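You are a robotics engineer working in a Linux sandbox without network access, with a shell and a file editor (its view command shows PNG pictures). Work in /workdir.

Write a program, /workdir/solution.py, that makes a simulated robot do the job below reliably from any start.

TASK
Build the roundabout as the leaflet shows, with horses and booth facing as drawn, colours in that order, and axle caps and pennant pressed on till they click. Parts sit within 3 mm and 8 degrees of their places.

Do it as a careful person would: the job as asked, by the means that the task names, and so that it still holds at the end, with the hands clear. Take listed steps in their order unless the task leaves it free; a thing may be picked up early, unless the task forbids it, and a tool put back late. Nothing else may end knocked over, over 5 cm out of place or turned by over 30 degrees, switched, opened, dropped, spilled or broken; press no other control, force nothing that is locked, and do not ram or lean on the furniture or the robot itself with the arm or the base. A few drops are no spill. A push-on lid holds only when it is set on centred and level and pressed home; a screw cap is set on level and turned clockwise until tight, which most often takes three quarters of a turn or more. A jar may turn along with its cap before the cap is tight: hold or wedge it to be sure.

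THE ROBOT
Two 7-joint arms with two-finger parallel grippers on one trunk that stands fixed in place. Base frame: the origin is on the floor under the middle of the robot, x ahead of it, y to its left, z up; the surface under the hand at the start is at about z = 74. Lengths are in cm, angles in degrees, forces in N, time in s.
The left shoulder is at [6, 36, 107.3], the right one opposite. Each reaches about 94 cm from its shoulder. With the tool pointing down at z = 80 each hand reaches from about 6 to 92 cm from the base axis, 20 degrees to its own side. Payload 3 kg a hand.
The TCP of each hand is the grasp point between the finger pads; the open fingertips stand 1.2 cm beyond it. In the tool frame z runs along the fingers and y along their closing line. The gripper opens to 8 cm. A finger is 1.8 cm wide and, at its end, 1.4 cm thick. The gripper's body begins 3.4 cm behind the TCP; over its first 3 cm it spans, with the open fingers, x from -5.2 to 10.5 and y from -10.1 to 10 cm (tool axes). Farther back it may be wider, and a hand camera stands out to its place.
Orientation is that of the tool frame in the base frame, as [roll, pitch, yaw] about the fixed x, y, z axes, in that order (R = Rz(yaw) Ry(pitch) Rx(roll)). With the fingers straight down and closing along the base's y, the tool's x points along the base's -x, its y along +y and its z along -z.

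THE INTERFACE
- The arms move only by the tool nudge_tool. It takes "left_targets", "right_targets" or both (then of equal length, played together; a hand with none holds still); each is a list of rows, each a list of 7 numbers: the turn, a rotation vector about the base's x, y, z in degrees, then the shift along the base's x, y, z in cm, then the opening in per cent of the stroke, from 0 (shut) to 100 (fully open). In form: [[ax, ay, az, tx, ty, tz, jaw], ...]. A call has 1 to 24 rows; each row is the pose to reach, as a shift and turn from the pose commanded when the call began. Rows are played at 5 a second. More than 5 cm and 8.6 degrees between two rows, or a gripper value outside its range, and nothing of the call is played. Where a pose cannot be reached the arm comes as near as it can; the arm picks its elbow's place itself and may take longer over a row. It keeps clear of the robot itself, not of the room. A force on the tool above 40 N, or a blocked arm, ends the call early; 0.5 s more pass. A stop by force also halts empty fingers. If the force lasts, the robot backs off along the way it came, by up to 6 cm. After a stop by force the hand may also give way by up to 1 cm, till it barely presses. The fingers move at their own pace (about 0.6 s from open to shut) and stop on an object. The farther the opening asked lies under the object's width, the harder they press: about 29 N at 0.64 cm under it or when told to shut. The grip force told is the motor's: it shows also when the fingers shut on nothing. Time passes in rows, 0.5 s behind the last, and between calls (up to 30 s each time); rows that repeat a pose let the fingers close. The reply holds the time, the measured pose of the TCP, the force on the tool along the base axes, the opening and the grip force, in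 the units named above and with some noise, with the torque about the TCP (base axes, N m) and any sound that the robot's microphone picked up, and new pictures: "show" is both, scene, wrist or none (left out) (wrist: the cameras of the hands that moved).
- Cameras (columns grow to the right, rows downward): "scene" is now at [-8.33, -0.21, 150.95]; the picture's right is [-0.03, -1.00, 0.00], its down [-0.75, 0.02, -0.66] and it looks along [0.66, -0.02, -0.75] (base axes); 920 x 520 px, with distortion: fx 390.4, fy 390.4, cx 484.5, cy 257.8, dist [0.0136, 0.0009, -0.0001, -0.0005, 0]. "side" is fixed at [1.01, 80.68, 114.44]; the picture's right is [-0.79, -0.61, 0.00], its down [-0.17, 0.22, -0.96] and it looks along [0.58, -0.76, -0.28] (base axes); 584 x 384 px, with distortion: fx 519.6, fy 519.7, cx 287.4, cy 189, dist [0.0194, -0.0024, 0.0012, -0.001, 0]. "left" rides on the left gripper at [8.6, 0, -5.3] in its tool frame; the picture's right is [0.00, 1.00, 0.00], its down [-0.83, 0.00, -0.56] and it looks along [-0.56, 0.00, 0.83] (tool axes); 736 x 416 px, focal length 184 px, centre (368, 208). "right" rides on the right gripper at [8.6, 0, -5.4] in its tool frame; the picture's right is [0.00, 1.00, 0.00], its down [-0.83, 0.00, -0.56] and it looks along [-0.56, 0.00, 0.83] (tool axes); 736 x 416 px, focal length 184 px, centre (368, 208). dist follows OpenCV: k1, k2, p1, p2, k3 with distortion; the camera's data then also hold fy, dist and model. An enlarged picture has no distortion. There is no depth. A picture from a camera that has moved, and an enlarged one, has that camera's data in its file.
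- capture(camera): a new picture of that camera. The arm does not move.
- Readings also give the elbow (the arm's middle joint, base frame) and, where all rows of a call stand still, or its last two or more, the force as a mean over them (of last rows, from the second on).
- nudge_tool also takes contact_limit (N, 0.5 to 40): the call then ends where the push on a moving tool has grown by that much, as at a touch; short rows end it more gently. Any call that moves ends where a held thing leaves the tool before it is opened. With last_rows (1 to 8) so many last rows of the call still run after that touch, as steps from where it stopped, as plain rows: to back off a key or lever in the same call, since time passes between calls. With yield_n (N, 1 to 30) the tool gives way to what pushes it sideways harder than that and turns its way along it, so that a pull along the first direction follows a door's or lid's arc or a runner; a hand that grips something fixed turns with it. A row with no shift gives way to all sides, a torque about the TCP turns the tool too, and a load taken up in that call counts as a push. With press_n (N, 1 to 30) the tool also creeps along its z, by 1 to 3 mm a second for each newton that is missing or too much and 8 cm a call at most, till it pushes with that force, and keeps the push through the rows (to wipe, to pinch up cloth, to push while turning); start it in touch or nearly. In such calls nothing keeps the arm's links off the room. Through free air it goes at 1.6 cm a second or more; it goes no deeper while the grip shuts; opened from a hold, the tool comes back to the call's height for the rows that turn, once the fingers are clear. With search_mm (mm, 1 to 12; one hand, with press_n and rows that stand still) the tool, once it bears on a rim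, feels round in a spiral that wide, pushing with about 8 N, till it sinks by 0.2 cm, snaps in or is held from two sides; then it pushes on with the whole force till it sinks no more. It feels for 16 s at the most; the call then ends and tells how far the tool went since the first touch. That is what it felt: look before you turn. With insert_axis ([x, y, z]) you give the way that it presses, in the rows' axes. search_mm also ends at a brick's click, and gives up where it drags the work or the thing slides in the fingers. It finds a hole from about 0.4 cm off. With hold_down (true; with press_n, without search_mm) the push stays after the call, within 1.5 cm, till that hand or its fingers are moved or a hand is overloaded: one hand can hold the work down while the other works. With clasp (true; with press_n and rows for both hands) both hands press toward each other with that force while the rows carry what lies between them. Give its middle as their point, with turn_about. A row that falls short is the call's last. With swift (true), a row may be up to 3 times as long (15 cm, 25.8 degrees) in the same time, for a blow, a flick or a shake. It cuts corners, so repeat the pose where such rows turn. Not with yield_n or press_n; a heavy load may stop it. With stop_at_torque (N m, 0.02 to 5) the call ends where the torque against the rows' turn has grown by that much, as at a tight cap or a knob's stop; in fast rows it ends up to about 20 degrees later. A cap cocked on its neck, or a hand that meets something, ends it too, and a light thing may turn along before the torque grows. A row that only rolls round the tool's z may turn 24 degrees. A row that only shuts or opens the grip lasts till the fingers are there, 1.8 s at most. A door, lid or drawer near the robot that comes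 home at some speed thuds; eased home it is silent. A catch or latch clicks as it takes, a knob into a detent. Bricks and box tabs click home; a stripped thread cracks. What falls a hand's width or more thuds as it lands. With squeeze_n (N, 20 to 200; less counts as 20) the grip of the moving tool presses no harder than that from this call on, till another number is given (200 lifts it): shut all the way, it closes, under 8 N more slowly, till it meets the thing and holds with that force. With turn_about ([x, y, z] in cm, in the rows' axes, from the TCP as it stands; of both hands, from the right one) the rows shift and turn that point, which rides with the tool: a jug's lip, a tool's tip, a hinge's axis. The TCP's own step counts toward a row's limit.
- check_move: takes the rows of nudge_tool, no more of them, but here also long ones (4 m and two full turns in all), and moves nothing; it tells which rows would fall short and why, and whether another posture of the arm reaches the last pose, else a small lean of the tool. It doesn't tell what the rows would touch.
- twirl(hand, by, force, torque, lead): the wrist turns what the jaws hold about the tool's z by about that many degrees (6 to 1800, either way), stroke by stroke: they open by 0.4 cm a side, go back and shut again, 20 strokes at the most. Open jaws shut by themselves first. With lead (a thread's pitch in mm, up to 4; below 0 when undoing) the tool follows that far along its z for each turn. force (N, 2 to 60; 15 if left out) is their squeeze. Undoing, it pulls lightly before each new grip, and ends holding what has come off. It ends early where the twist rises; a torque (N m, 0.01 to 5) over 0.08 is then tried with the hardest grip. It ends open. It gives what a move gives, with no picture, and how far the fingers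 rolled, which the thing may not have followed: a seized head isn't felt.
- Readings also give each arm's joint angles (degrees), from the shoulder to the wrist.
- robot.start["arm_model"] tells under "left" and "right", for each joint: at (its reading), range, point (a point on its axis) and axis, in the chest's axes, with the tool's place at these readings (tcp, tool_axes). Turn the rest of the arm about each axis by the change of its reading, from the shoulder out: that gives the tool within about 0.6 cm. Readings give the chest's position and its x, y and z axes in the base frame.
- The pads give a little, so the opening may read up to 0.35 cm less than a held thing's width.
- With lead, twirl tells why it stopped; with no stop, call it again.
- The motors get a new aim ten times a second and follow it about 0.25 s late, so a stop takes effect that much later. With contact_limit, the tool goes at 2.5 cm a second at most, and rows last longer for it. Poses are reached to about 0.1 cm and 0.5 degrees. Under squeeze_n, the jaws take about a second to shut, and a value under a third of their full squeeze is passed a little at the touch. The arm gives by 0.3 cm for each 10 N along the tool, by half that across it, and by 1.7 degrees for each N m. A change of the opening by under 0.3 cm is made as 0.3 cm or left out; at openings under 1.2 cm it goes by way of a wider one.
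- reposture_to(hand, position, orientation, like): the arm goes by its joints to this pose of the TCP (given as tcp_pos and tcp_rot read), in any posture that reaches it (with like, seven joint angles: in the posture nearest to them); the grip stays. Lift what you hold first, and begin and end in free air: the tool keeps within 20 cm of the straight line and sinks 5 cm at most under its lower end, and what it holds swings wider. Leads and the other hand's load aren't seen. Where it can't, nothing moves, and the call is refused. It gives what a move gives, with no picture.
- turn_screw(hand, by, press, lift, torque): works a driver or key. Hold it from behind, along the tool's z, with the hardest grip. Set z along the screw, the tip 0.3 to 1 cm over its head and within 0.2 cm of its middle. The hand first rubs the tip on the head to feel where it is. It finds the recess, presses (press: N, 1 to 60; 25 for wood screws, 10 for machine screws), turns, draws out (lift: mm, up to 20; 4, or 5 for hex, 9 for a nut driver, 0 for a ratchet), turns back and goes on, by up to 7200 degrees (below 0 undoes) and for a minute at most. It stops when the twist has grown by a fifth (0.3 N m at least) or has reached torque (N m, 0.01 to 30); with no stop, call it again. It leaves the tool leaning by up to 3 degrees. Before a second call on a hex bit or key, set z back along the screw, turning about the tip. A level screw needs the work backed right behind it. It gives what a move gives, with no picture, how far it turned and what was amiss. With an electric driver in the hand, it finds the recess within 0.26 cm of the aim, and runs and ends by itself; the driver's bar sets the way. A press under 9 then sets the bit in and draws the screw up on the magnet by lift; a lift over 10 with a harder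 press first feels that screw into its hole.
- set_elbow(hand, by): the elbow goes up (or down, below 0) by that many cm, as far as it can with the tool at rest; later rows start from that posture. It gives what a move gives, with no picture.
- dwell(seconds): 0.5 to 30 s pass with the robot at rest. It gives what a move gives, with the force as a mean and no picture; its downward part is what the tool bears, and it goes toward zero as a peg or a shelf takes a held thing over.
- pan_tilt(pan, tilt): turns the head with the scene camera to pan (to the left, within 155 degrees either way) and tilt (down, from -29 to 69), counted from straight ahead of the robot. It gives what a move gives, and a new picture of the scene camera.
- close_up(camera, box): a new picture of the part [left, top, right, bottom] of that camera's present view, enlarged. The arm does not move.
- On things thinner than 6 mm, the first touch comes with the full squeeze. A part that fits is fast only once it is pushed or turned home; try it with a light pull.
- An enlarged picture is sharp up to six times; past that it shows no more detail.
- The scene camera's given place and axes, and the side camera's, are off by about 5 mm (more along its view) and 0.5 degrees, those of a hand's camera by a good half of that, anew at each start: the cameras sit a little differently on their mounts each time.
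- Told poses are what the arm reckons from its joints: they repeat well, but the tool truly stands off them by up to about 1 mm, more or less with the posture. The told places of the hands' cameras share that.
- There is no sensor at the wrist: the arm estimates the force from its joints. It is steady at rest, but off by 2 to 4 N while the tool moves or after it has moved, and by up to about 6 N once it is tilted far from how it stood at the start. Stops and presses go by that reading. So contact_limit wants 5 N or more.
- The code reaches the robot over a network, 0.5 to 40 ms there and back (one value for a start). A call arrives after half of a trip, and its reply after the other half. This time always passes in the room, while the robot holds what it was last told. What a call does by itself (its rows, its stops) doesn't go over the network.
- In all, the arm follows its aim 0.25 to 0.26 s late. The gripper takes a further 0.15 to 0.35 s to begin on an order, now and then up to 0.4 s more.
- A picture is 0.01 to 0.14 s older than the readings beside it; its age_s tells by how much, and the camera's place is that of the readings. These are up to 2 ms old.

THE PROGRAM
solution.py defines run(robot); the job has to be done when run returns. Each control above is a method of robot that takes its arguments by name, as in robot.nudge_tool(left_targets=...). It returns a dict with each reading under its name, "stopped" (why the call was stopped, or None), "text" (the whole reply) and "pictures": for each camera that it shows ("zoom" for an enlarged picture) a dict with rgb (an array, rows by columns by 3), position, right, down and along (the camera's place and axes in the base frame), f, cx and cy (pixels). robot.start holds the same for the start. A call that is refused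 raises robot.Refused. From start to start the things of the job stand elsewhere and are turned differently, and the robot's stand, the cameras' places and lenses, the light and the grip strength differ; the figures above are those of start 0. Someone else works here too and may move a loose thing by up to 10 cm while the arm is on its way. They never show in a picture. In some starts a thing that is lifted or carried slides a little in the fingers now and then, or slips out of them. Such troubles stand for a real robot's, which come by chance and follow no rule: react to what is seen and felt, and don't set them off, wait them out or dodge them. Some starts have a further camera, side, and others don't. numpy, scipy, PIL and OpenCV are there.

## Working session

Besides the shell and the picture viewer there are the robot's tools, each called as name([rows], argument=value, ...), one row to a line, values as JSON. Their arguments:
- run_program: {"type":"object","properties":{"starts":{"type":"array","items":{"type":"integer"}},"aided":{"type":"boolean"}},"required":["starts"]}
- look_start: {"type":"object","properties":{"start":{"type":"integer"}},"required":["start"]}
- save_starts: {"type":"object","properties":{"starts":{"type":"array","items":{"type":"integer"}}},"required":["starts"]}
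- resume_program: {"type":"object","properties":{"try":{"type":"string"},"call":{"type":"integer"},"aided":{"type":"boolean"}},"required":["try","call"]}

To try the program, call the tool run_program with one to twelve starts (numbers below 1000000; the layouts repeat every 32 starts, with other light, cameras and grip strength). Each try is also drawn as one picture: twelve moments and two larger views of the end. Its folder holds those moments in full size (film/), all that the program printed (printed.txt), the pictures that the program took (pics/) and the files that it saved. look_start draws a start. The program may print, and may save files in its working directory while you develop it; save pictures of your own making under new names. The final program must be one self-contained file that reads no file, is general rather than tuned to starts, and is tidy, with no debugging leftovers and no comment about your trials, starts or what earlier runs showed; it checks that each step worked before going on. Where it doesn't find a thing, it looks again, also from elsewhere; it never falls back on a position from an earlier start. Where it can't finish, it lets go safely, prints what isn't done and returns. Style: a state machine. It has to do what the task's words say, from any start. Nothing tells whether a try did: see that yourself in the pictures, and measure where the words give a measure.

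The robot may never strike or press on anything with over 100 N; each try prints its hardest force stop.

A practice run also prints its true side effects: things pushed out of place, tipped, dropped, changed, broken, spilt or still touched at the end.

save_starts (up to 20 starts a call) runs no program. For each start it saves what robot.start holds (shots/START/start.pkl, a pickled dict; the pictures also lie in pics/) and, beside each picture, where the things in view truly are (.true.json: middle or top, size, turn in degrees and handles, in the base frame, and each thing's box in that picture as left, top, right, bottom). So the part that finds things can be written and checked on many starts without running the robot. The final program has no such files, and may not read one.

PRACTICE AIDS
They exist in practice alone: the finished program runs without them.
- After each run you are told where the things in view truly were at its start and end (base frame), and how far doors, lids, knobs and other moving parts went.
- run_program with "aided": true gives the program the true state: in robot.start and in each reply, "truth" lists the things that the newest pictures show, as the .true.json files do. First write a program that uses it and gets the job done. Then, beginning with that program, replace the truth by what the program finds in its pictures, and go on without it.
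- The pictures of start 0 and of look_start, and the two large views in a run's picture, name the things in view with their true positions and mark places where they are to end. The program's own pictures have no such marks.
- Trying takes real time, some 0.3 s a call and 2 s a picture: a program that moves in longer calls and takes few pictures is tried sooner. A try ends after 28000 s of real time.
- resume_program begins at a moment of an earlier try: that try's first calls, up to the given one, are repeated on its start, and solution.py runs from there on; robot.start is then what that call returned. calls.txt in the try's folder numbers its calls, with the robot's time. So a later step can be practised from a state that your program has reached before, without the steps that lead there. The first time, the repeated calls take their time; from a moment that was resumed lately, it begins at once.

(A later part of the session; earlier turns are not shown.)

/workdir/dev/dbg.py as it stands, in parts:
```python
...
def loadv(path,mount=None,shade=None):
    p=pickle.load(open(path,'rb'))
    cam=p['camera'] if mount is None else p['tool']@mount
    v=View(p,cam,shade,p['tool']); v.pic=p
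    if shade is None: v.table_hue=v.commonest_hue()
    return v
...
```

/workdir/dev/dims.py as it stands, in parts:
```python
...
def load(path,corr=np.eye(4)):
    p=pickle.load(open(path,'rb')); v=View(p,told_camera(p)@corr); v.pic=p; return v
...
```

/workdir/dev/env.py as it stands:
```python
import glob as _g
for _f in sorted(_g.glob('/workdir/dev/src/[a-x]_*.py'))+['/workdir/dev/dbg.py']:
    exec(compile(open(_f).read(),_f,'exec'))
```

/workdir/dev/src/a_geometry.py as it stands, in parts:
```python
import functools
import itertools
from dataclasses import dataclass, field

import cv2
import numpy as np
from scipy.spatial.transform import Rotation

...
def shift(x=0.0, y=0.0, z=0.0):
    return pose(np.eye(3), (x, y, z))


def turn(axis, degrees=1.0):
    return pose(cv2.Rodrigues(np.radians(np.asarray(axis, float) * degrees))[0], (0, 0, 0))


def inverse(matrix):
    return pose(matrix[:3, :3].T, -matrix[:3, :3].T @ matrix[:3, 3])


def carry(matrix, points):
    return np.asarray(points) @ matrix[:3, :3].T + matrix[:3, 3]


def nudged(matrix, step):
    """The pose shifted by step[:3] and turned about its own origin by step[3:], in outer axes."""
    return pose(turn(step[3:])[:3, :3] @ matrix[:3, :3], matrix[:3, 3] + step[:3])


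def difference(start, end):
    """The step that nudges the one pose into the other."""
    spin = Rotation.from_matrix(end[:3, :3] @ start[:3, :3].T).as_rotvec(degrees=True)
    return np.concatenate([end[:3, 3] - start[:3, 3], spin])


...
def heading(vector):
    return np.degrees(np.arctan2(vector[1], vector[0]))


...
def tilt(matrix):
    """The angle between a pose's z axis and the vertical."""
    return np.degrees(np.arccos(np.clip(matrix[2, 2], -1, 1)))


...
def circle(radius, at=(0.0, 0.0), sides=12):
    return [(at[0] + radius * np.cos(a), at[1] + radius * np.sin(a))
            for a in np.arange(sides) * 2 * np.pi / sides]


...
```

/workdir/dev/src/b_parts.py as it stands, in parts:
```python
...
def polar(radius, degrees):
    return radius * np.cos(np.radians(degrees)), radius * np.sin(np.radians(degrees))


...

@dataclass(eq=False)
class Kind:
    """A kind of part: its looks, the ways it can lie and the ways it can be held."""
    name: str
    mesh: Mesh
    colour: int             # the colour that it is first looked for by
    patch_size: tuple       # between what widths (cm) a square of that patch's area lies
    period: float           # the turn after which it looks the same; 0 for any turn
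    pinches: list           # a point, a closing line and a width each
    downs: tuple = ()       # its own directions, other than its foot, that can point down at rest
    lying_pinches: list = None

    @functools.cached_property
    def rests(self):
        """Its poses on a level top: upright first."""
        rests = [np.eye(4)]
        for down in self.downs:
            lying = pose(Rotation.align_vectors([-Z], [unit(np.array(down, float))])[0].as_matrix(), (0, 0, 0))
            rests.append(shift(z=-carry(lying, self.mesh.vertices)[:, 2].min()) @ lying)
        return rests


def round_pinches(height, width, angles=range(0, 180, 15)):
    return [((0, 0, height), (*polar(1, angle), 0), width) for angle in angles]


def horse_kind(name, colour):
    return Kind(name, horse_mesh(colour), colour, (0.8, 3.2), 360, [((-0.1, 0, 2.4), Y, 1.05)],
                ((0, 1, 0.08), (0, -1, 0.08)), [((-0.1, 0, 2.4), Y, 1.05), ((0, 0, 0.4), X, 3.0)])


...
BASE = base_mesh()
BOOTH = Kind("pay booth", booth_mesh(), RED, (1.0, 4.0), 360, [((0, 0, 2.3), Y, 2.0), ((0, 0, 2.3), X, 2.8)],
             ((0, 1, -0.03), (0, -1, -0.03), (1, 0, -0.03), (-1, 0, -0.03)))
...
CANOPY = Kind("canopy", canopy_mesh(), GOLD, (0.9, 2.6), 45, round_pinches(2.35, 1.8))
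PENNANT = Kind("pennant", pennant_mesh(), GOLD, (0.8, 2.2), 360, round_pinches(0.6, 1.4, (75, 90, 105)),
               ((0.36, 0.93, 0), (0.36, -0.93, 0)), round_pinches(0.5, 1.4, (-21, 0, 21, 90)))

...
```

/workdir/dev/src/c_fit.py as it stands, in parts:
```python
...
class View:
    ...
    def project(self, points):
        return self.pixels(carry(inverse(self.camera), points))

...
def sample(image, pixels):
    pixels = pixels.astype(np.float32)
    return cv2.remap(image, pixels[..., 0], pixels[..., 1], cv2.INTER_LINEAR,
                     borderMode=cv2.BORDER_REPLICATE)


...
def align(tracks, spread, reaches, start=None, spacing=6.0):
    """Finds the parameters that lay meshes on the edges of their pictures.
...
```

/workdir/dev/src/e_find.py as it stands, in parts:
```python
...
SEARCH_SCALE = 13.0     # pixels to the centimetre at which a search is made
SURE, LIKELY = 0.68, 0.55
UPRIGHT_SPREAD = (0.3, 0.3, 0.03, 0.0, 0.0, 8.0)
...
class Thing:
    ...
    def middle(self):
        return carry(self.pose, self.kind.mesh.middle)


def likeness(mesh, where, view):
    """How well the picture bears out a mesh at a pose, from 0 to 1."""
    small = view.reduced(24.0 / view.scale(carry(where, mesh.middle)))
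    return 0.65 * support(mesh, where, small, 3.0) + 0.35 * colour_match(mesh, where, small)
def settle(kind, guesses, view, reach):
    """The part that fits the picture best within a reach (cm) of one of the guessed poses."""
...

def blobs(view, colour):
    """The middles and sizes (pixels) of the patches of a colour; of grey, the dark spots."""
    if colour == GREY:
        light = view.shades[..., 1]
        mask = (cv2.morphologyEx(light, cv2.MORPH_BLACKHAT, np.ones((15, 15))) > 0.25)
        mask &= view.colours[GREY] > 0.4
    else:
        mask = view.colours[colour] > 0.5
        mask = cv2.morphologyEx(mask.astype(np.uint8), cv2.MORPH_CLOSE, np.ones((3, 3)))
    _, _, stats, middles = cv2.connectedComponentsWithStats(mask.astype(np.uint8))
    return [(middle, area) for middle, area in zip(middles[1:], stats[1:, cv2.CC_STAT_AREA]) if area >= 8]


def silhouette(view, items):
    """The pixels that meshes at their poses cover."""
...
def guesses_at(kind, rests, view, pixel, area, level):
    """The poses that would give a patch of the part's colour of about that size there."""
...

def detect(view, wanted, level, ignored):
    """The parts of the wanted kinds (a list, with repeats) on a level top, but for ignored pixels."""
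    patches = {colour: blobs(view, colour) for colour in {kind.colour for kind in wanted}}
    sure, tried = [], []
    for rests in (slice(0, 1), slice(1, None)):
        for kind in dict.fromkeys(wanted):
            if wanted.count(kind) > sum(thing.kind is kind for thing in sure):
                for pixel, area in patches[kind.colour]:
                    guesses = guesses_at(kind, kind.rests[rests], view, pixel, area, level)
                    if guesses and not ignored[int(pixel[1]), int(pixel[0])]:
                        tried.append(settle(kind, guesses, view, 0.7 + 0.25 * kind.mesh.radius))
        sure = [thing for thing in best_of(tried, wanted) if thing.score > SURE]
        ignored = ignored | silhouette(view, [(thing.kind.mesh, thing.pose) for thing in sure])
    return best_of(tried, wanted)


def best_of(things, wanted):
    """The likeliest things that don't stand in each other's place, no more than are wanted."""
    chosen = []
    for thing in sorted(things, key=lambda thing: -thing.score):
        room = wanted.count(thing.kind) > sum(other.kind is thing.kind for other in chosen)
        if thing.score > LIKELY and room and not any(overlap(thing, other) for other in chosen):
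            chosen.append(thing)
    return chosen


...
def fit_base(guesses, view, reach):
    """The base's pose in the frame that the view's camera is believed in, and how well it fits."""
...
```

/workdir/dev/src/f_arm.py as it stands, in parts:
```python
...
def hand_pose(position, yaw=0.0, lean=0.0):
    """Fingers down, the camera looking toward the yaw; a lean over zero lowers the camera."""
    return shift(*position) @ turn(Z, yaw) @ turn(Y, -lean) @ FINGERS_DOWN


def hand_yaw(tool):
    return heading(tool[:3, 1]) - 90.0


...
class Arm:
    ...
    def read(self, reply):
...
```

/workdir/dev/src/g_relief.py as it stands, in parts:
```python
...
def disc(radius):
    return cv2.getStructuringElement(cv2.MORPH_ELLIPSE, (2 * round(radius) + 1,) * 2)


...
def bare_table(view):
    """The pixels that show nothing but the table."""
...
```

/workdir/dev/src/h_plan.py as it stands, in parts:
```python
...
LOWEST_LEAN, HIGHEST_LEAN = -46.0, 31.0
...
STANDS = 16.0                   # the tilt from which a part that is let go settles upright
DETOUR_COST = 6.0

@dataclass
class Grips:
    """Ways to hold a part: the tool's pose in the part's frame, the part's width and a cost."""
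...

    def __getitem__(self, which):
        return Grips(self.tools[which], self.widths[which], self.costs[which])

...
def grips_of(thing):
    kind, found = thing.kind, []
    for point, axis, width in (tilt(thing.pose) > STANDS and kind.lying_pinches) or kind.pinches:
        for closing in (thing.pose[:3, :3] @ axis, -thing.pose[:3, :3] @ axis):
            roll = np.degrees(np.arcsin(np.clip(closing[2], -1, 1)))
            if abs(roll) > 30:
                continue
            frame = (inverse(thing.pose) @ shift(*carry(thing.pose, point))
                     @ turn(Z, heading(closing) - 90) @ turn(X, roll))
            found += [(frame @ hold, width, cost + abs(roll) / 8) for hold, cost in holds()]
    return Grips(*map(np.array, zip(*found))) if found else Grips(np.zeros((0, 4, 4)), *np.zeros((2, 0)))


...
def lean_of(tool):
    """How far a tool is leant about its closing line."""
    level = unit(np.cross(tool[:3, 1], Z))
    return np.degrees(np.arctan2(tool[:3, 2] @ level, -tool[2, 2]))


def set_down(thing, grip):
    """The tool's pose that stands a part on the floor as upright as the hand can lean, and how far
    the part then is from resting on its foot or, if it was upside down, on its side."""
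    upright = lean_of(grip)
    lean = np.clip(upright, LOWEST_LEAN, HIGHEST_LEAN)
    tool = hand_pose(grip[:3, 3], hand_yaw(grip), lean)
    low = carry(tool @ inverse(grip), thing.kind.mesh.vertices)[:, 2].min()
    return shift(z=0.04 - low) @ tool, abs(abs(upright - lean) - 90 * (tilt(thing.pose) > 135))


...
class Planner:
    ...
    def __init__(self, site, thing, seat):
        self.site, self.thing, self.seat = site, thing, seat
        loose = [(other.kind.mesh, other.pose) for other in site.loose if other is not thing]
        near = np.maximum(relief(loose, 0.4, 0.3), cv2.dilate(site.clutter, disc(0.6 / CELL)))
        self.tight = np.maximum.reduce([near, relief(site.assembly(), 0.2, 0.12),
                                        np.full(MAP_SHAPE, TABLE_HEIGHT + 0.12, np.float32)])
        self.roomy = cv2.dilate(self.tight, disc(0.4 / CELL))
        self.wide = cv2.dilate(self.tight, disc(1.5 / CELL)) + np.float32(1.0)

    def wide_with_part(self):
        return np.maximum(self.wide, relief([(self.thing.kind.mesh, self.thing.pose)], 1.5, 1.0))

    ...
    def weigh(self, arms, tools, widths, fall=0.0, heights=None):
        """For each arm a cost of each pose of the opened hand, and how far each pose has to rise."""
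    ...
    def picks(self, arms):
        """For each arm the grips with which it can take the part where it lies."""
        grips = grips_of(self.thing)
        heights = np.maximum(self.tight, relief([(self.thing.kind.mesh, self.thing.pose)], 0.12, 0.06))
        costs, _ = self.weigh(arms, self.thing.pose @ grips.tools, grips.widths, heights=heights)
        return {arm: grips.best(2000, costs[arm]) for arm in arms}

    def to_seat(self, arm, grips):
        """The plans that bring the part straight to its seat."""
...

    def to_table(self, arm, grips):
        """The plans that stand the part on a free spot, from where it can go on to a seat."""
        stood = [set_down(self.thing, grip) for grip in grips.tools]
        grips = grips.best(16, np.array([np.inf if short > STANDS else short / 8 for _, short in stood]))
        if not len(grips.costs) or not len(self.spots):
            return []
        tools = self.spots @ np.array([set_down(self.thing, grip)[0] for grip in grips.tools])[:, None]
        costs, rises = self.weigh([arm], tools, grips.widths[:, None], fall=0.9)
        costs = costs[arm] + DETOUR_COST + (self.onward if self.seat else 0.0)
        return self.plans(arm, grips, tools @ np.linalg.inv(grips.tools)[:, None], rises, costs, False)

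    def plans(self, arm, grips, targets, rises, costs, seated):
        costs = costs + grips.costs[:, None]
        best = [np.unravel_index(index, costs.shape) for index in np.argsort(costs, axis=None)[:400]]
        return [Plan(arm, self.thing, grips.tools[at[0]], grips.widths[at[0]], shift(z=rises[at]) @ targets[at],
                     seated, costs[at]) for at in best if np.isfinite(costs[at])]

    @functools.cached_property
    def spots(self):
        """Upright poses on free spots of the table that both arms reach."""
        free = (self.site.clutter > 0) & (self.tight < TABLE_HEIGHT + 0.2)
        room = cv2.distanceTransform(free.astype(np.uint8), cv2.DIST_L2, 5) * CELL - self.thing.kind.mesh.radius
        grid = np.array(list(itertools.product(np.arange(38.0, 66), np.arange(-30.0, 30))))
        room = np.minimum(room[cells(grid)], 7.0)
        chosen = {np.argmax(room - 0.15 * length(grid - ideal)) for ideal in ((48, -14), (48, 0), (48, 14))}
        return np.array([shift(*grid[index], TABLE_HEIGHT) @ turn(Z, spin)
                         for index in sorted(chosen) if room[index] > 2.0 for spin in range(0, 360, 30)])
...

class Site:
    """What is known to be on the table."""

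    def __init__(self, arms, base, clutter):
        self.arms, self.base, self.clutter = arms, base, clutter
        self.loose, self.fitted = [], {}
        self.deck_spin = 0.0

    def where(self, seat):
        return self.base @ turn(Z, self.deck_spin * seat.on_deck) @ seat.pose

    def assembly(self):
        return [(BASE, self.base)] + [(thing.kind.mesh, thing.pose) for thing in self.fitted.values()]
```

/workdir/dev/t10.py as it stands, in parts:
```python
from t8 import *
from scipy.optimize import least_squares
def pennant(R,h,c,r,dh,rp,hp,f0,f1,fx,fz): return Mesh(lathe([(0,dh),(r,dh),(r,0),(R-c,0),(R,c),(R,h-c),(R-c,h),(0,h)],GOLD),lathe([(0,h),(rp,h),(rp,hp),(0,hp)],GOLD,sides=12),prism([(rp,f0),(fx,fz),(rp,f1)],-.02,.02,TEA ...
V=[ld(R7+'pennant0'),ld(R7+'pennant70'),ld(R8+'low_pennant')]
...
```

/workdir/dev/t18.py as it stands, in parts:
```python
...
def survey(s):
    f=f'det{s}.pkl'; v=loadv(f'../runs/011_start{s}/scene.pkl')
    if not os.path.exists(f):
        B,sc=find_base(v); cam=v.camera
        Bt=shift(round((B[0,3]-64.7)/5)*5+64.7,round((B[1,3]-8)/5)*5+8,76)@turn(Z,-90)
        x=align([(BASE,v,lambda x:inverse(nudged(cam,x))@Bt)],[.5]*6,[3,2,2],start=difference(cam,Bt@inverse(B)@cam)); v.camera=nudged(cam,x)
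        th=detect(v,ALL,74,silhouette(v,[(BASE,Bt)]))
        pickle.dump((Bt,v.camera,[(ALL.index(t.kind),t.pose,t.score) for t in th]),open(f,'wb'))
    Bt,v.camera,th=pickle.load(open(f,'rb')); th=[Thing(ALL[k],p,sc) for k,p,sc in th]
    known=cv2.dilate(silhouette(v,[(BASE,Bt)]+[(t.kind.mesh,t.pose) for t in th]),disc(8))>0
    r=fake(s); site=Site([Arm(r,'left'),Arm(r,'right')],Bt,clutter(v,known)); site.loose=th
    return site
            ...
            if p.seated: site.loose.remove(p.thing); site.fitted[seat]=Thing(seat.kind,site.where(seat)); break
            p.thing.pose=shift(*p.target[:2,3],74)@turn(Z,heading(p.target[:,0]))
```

View /workdir/dev/s1.png

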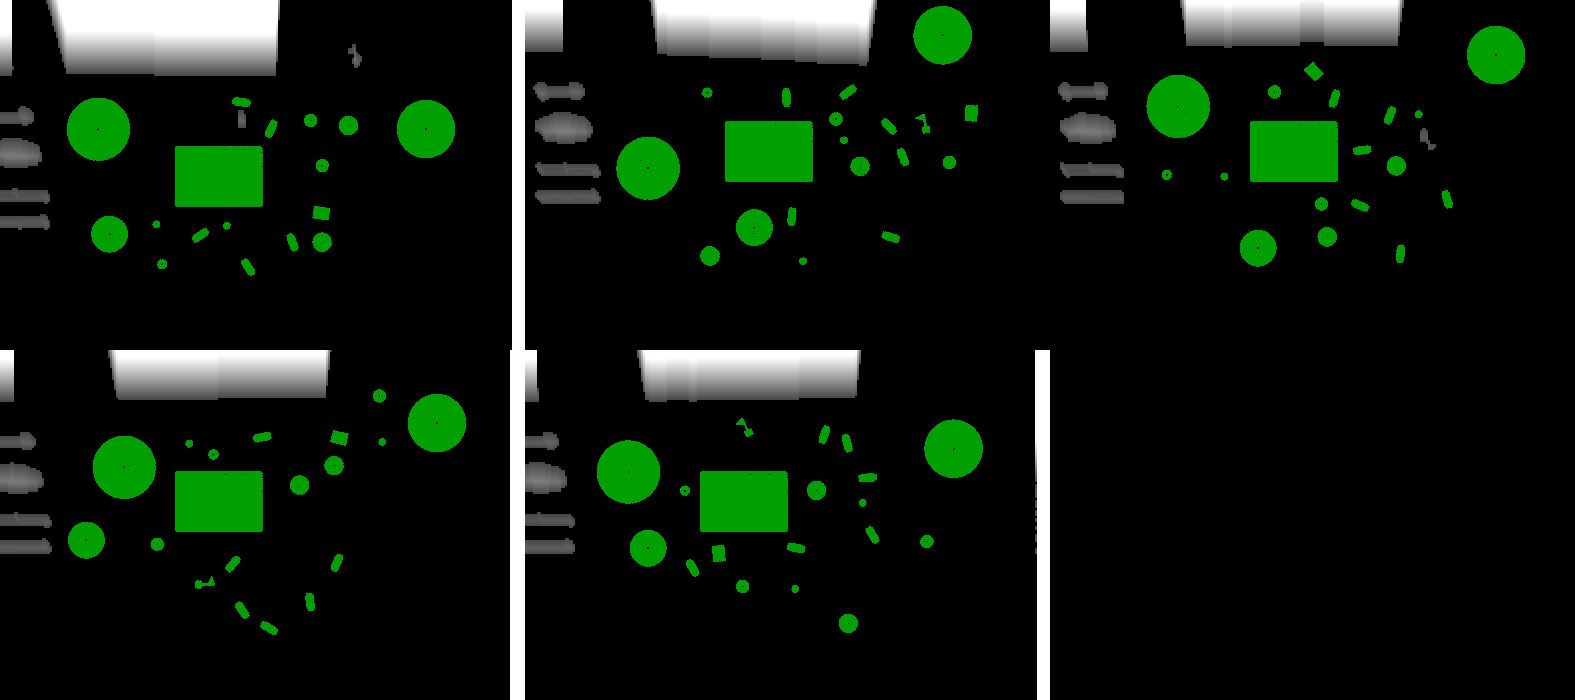

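```bash
cd /workdir/dev; python - <<'EOF'
p='src/e_find.py'; s=open(p).read()
s=s.replace("SURE, LIKELY = 0.68, 0.55","SURE, LIKELY = 0.75, 0.55")
s=s.replace('''def blobs(view, colour):''','''def blobs(view, colour, ignored=False):''')
s=s.replace("cv2.connectedComponentsWithStats(mask.astype(np.uint8))\n    return [(middle, area)","cv2.connectedComponentsWithStats(np.uint8(mask > ignored))\n    return [(middle, area)")
a=s.index("def detect("); b=s.index("def best_of(")
s=s[:a]+'''def detect(view, wanted, level, known):
    """The parts of the wanted kinds (a list, with repeats) on a level top, besides the known items.

    The patches of each colour are tried for upright parts, then what is left of them is tried
    again, and last for lying parts."""
    sure, tried, done = [], [], set()
    free = cv2.erode(np.uint8(bare_table(view)), disc(1)) | silhouette(view, known)
    for lying in (False, False, True):
        ignored = cv2.dilate(silhouette(view, known + [thing.item for thing in sure]), disc(1))
        for kind in dict.fromkeys(wanted):
            if wanted.count(kind) == sum(thing.kind is kind for thing in sure):
                continue
            for pixel, area in blobs(view, kind.colour, ignored):
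                guesses = guesses_at(kind, kind.rests[1:] if lying else kind.rests[:1], view, pixel, area, level)
                if guesses and (kind, lying, *pixel) not in done and stands_free(pixel, area, free):
                    done.add((kind, lying, *pixel))
                    tried.append(settle(kind, guesses, view, 0.7 + 0.25 * kind.mesh.radius))
        sure = [thing for thing in best_of(tried, wanted) if thing.score > SURE]
    return best_of(tried, wanted)


def stands_free(pixel, area, free):
    """Whether there is some free ground around a patch, unlike one on a leaflet or another kit."""
    rings = pixel + np.array([circle(np.sqrt(area) * size, sides=24) for size in (1.2, 2.0, 3.2, 4.6)])
    return sample(free, rings).mean(1).max() > 0.55


'''+s[b:]
s=s.replace('''        return carry(self.pose, self.kind.mesh.middle)
''','''        return carry(self.pose, self.kind.mesh.middle)

    @property
    def item(self):
        return self.kind.mesh, self.pose
''')
open(p,'w').write(s)

p='src/h_plan.py'; s=open(p).read()
a=s.index("def set_down("); b=s.index("@dataclass\nclass Plan")
s=s[:a]+'''def set_down(thing, grip, stance):
    """The tool's pose that lays a part on the floor as near to a stance as the hand can lean, and
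    the angle that is left for it to settle by. What is upside down is first laid on its side."""
    wanted = stance @ grip
    lean = np.clip(lean_of(wanted), LOWEST_LEAN, HIGHEST_LEAN)
    tool = hand_pose(wanted[:3, 3], hand_yaw(wanted), lean)
    low = carry(tool @ inverse(grip), thing.kind.mesh.vertices)[:, 2].min()
    halfway = 90 * (tilt(thing.pose) - tilt(stance) > 135)
    return shift(z=0.04 - low) @ tool, abs(abs(lean_of(wanted) - lean) - halfway)


'''+s[b:]
a=s.index("    def to_table("); b=s.index("    def plans(")
s=s[:a]+'''    def settling(self, grips, stance):
        """The best of the grips by which the part can be set down in a stance."""
        angles = np.array([set_down(self.thing, grip, stance)[1] for grip in grips.tools])
        return grips.best(16, np.where(angles > STANDS, np.inf, angles / 8))

    def to_table(self, arm, grips, stance, onward):
        """The plans that set the part down on a free spot, given the costs onward from each."""
        grips = self.settling(grips, stance)
        if not len(grips.costs) or not len(self.spots):
            return []
        tools = self.spots @ np.array([set_down(self.thing, grip, stance)[0] for grip in grips.tools])[:, None]
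        costs, rises = self.weigh([arm], tools, grips.widths[:, None], fall=0.9)
        targets = tools @ np.linalg.inv(grips.tools)[:, None]
        return self.plans(arm, grips, targets, rises, costs[arm] + DETOUR_COST + onward, False)

'''+s[b:]
a=s.index("    @functools.cached_property\n    def onward("); b=s.index("class Site")
s=s[:a]+'''    def onward(self, stance, useful):
        """From each free spot, the least cost of taking the part by one of each arm's useful grips."""
        best = np.full(len(self.spots), np.inf)
        for arm, grips in useful.items():
            if len(grips.costs) and len(self.spots):
                costs, _ = self.weigh([arm], self.spots[:, None] @ stance @ grips.tools, grips.widths)
                best = np.minimum(best, (costs[arm] + grips.costs).min(1))
        return best

    def options(self, picks):
        """The plans for the grips of each arm, the best first: to the seat, or else onto a free
        spot and upright, or else onto a free spot as the part lies."""
        kind, upright = self.thing.kind, np.eye(4)

        def tabled(stance, useful):
            onward = self.onward(stance, useful) if self.seat else 0.0
            return [plan for arm, grips in picks.items() for plan in self.to_table(arm, grips, stance, onward)]

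        plans = [plan for arm, grips in picks.items() if self.seat for plan in self.to_seat(arm, grips)]
        if min((plan.cost for plan in plans), default=np.inf) > DETOUR_COST + 2:
            grips = grips_of(Thing(kind, upright))
            seating = {arm: self.to_seat(arm, grips)[:40] for arm in self.site.arms if self.seat}
            plans += tabled(upright, {arm: Grips.of([(plan.grip, plan.width, plan.cost) for plan in found])
                                      for arm, found in seating.items()})
        if not plans and tilt(self.thing.pose) > STANDS:
            lying = shift(*-self.thing.middle[:2], 0) @ self.thing.pose
            lying = shift(z=-carry(lying, kind.mesh.vertices)[:, 2].min()) @ lying
            plans = tabled(lying, dict.fromkeys(self.site.arms, self.settling(grips_of(self.thing), upright)))
        return sorted(plans, key=lambda plan: plan.cost)


'''+s[b:]
s=s.replace('''    def __getitem__(self, which):''','''    @classmethod
    def of(cls, triples):
        tools, widths, costs = zip(*triples) if triples else ((), (), ())
        return cls(np.reshape(tools, (-1, 4, 4)), np.array(widths), np.array(costs))

    def __getitem__(self, which):''')
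s=s.replace("    return Grips(*map(np.array, zip(*found))) if found else Grips(np.zeros((0, 4, 4)), *np.zeros((2, 0)))","    return Grips.of(found)")
s=s.replace("loose = [(other.kind.mesh, other.pose) for other","loose = [other.item for other").replace("[(self.thing.kind.mesh, self.thing.pose)]","[self.thing.item]").replace("[(thing.kind.mesh, thing.pose) for thing in self.fitted.values()]","[thing.item for thing in self.fitted.values()]")
open(p,'w').write(s)
p='t18.py'; s=open(p).read()
s=s.replace("silhouette(v,[(BASE,Bt)]))\n","[(BASE,Bt)]); print('detected',len(th),min(t.score for t in th),[t.kind.name for t in th if tilt(t.pose)>5])\n")
s=s.replace("            p.thing.pose=shift(*p.target[:2,3],74)@turn(Z,heading(p.target[:,0]))","            p.thing.pose=shift(*p.target[:2,3],74)@turn(Z,heading(p.target[:,0])) if tilt(p.target)<20 else p.target")
open(p,'w').write(s)
EOF
rm det*.pkl; time python t18.py 3 4 5 6 7 20 | grep -E "start|table|NONE|pennant|det|c[3-9]\."
```

```text
detected 18 0.7641053256158326 ['pennant']
start 3 [64.7  8.  76. ]
thrust collar  r seat c6.5 pick [ 44.7 -11.   75.6] y45 l-46 place [64.5  8.  79.1] y-180 l-46 inset0.28 fall 1.46 t0.4
yellow horse   r seat c3.8 pick [ 60.8 -28.5  76.9] y16 l31 place [66.8  3.9 82.3] y30 l31 inset0.75 fall 0.00 t1.0
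yellow horse   l table c7.7 pick [76.4  2.5 76.8] y-227 l0 place [48.  -1.9 76.9] y-120 l0 inset0.75 fall 0.04 t0.8
pennant        l table c12.2 pick [ 58.7 -10.3  75.8] y-128 l-46 place [48.7  0.8 75.6] y-129 l31 inset0.35 fall 0.63 t0.9
pennant        l seat c1.1 pick [48.1  0.1 75.4] y-75 l0 place [64.7  8.  89.6] y-105 l0 inset0.40 fall 0.00 t0.2
detected 18 0.72614194176276 ['pennant']
start 4 [64.7  8.  76. ]
thrust collar  l seat c6.4 pick [47.1 17.8 75.6] y-255 l-46 place [64.8  8.2 79.1] y60 l-46 inset0.28 fall 1.46 t0.4
yellow horse   l table c6.5 pick [74.5  1.3 76.8] y-179 l0 place [47.9 13.9 76.9] y-150 l0 inset0.75 fall 0.04 t1.9
yellow horse NONE
teal horse     r table c6.5 pick [74.3 -4.2 76.9] y-24 l-10 place [ 48.  -14.   76.9] y-60 l-10 inset0.75 fall 0.04 t1.1
pennant        r table c10.4 pick [ 86.6 -21.6  75.6] y-169 l-20 place [ 49.4 -14.   75.6] y-19 l-20 inset0.37 fall 0.73 t1.3
pennant        r table c11.3 pick [ 49.2 -13.9  75.6] y-199 l-46 place [48.3 -0.8 75.6] y-249 l31 inset0.47 fall 0.67 t0.9
pennant        l seat c1.1 pick [48.1 -0.2 75.4] y-195 l0 place [64.7  8.  89.6] y-105 l0 inset0.40 fall 0.00 t0.2
detected 17 0.8169828928722274 ['pennant']
start 5 [69.7  3.  76. ]
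thrust collar  l seat c6.7 pick [81.3 13.6 75.6] y-180 l-46 place [69.6  2.8 79.1] y-105 l-46 inset0.28 fall 1.46 t0.3
yellow horse   r seat c4.0 pick [ 68.6 -25.6  76.8] y21 l37 place [67.3  6.9 82.2] y30 l37 inset0.75 fall 0.00 t0.2
teal horse     r table c7.7 pick [80.5 -2.2 77.2] y-177 l-10 place [ 48.1 -14.   77.3] y30 l-10 inset0.40 fall 0.04 t0.8
canopy NONE
pennant        r table c9.8 pick [ 74.1 -30.2  75.3] y10 l0 place [ 49.2 -14.7  75.4] y-230 l0 inset0.55 fall 0.73 t1.4
pennant        r table c11.3 pick [ 49.1 -14.5  75.6] y-230 l-46 place [48.3 -0.8 75.6] y-249 l31 inset0.47 fall 0.67 t0.9
pennant        l seat c1.1 pick [48.1 -0.2 75.4] y-195 l0 place [69.7  3.  89.6] y-105 l0 inset0.40 fall 0.00 t0.2
detected 17 0.7959202077245187 ['pennant']
start 6 [69.7  3.  76. ]
pay booth NONE
thrust collar  l seat c6.4 pick [64.9 26.5 75.6] y-120 l-46 place [69.5  2.8 79.1] y-135 l-46 inset0.28 fall 1.46 t0.4
red horse      r table c6.7 pick [80.5 -6.9 76.9] y-18 l10 place [47.9  0.  76.9] y-180 l10 inset0.75 fall 0.04 t1.0
pennant        r table c12.3 pick [ 71.9 -25.   75.6] y30 l31 place [48.3 -0.9 75.6] y-69 l-46 inset0.45 fall 0.88 t0.9
pennant        l seat c1.1 pick [48.  -0.1 75.4] y-195 l0 place [69.7  3.  89.6] y-105 l0 inset0.40 fall 0.00 t0.2
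detected 17 0.7639480862664277 ['pennant']
start 7 [69.7  8.  76. ]
thrust collar  l seat c8.9 pick [79.2  7.4 75.6] y75 l-38 place [69.7  8.1 79.6] y75 l-38 inset0.28 fall 1.99 t0.9
teal horse NONE
red drum       r seat c5.1 pick [ 90.8 -25.8  76.4] y25 l20 place [69.7  8.  85.8] y-240 l20 inset0.28 fall 0.00 t0.3
canopy NONE
pennant        l table c11.0 pick [53.2 10.3 75.6] y-270 l-29 place [47.1 12.9 75.7] y-150 l-29 inset0.35 fall 0.73 t1.4
pennant        l table c11.4 pick [47.3 13.  75.6] y30 l-46 place [48.1  0.9 75.6] y-99 l31 inset0.47 fall 0.67 t1.0
pennant        l seat c1.1 pick [48.   0.2 75.4] y-44 l0 place [69.7  8.  89.6] y-105 l0 inset0.40 fall 0.00 t0.2
detected 17 0.7790155632624924 ['pennant']
start 20 [69.7  8.  76. ]
thrust collar  l seat c6.4 pick [71.9 18.3 75.6] y-255 l-46 place [69.5  7.9 79.1] y-150 l-46 inset0.28 fall 1.46 t0.3
canopy NONE
pennant NONE
real	2m20.512s
user	2m45.628s
sys	0m3.634s
```

```bash
cd /workdir/dev; python - <<'EOF'
p='src/e_find.py'; s=open(p).read()
s=s.replace("stands_free(pixel, area, free):\n                    done","stands_free(kind, guesses[0], view, free):\n                    done")
a=s.index("def stands_free("); b=s.index("def best_of(")
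s=s[:a]+'''def stands_free(kind, where, view, free):
    """Whether there is some free ground around a part, unlike one on a leaflet or another kit."""
    ring = [(x, y, where[2, 3]) for x, y in circle(kind.mesh.radius + 1.0, where[:2, 3], 36)]
    return sample(free, view.project([ring])).mean() > 0.3


'''+s[b:]
s+='''

def calibrate(views, base):
    """From a hand camera's pictures of the base: the step that corrects the camera's mount, and
    the base's pose as that arm reckons it. The arm may also be off a little in each picture."""
    fits = [fit_base([base], view, 2.5) for view in views]
    views, seen = ([entry for entry, (_, score) in zip(entries, fits) if score > 0.6]
                   for entries in (views, [where for where, _ in fits]))
    if len(views) < 3:
        return None
    spread = np.concatenate([[0.4] * 3, [0.5] * 3, (1, 1, PLATE_SPREAD, 0.05, 0.05, 2), [0.02] * 3 * len(views)])

    def placer(index):
        return lambda values: inverse(shift(*values[12 + 3 * index:][:3]) @ views[index].camera
                                      @ nudged(np.eye(4), values[:6])) @ nudged(base, values[6:12])

    def misses(values):
        return np.concatenate([values / spread] + [
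            difference(placer(index)(values), inverse(view.camera) @ where) / np.repeat((0.005, 0.05), 3)
            for index, (view, where) in enumerate(zip(views, seen))])

    values = least_squares(misses, np.zeros(len(spread))).x
    values = align([(BASE, view, placer(index)) for index, view in enumerate(views)], spread, (3, 2, 2), values)
    return values[:6], nudged(base, values[6:12])


PLATE_SPREAD = 0.15
'''
open(p,'w').write(s)
p='src/a_geometry.py'; s=open(p).read()
s=s.replace("from scipy.spatial","from scipy.optimize import least_squares\nfrom scipy.spatial")
open(p,'w').write(s)

p='src/b_parts.py'; s=open(p).read()
s=s.replace("    lying_pinches: list = None\n","")
s=s.replace("    pinches: list           # a point, a closing line and a width each\n","    pinches: list\n")
s=s.replace('''@dataclass(eq=False)
class Kind:''','''class Pinch(NamedTuple):
    """Where the fingers can hold a part."""
    point: tuple
    closing: tuple
    width: float
    cost: float = 0.0


@dataclass(eq=False)
class Kind:''')
s=s.replace("return [((0, 0, height), (*polar(1, angle), 0), width) for","return [Pinch((0, 0, height), (*polar(1, angle), 0), width) for")
s=s.replace('''360, [((-0.1, 0, 2.4), Y, 1.05)],
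                ((0, 1, 0.08), (0, -1, 0.08)), [((-0.1, 0, 2.4), Y, 1.05), ((0, 0, 0.4), X, 3.0)])''','''360,
                [Pinch((-0.1, 0, 2.4), Y, 1.05), Pinch((0, 0, 2.6), X, 3.35, cost=4.0)],
                ((0, 1, 0.08), (0, -1, 0.08)))''')
s=s.replace("[((0, 0, 2.3), Y, 2.0), ((0, 0, 2.3), X, 2.8)]","[Pinch((0, 0, 2.3), Y, 2.0), Pinch((0, 0, 2.3), X, 2.8)]")
s=s.replace('''round_pinches(0.6, 1.4, (75, 90, 105)),
               ((0.36, 0.93, 0), (0.36, -0.93, 0)), round_pinches(0.5, 1.4, (-21, 0, 21, 90)))''','''round_pinches(0.55, 1.4, (-21, 0, 21, 75, 90, 105)),
               ((0.36, 0.93, 0), (0.36, -0.93, 0)))''')
open(p,'w').write(s)
p='src/a_geometry.py'; s=open(p).read()
s=s.replace("from dataclasses import dataclass, field\n","from dataclasses import dataclass\nfrom enum import Enum, auto\nfrom typing import NamedTuple\n").replace("import functools\n","import collections\nimport copy\nimport functools\n")
open(p,'w').write(s)
p='src/h_plan.py'; s=open(p).read()
s=s.replace('''    kind, found = thing.kind, []
    for point, axis, width in (tilt(thing.pose) > STANDS and kind.lying_pinches) or kind.pinches:''','''    found = []
    for point, axis, width, extra in thing.kind.pinches:''').replace("cost + abs(roll) / 8)","cost + extra + abs(roll) / 8)")
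open(p,'w').write(s)
EOF
cat > t20.py <<'EOF'
from env import *
import env
for s in (3,4,5,6,7,20):
  for side in ('left','right'):
    R=f'../runs/011_start{s}/'; hue=loadv(R+f'wide_{side}.pkl').table_hue
    V=[loadv(R+f'cal_{side}{i}.pkl',None,hue) for i in range(4)]
    B=pickle.load(open(f'det{s}.pkl','rb'))[0]@shift(.4,-.3,0); out=[]
    for sp in (.02,.5):
        env.PLATE_SPREAD=sp; t=time.time(); m,b=calibrate(V,B); out.append(f'{(V[0].pic["told_mount"]@nudged(np.eye(4),m))[:3,3]} {b[:3,3]} {heading(b[:,0]):.2f}')
    print(s,side[0],*out,round(time.time()-t,1))
EOF
python t20.py
```

```text
3 l [ 8.759 -0.264 -5.93 ] [64.684  7.786 75.999] -89.97 [ 8.759 -0.264 -5.926] [64.684  7.786 75.995] -89.97 1.1
3 r [ 8.871 -0.218 -5.262] [64.683  7.987 75.989] -90.10 [ 8.87 -0.22 -5.19] [64.684  7.987 75.903] -90.10 1.1
4 l [ 8.634 -0.085 -5.068] [64.548  8.055 75.998] -89.96 [ 8.634 -0.085 -5.053] [64.548  8.055 75.982] -89.96 1.1
4 r [ 8.909 -0.093 -5.462] [64.707  7.998 75.995] -90.04 [ 8.909 -0.093 -5.429] [64.707  7.998 75.957] -90.04 1.1
5 l [ 8.875  0.188 -5.405] [69.59   3.11  76.002] -90.02 [ 8.874  0.188 -5.42 ] [69.59   3.11  76.019] -90.02 1.1
5 r [ 8.62  -0.103 -5.42 ] [69.749  3.034 75.993] -90.05 [ 8.62  -0.102 -5.377] [69.75   3.034 75.944] -90.05 1.2
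6 l [ 8.376  0.163 -5.18 ] [69.531  3.098 76.003] -89.86 [ 8.375  0.163 -5.201] [69.53   3.098 76.026] -89.85 1.1
6 r [ 8.828 -0.085 -6.015] [69.666  2.98  75.987] -90.21 [ 8.83  -0.083 -5.93 ] [69.667  2.98  75.892] -90.21 1.1
7 l [ 8.633  0.078 -5.502] [69.666  7.83  75.996] -89.78 [ 8.634  0.077 -5.476] [69.666  7.83  75.967] -89.78 1.1
7 r [ 8.592 -0.225 -5.356] [69.661  7.971 75.98 ] -89.83 [ 8.594 -0.221 -5.22 ] [69.663  7.972 75.829] -89.82 1.1
20 l [ 8.848 -0.067 -5.304] [69.656  8.22  76.003] -90.11 [ 8.848 -0.067 -5.323] [69.656  8.22  76.024] -90.11 1.1
20 r [ 8.398  0.04  -4.743] [69.77   8.042 76.012] -90.20 [ 8.399  0.044 -4.823] [69.768  8.043 76.108] -90.20 1.2
```

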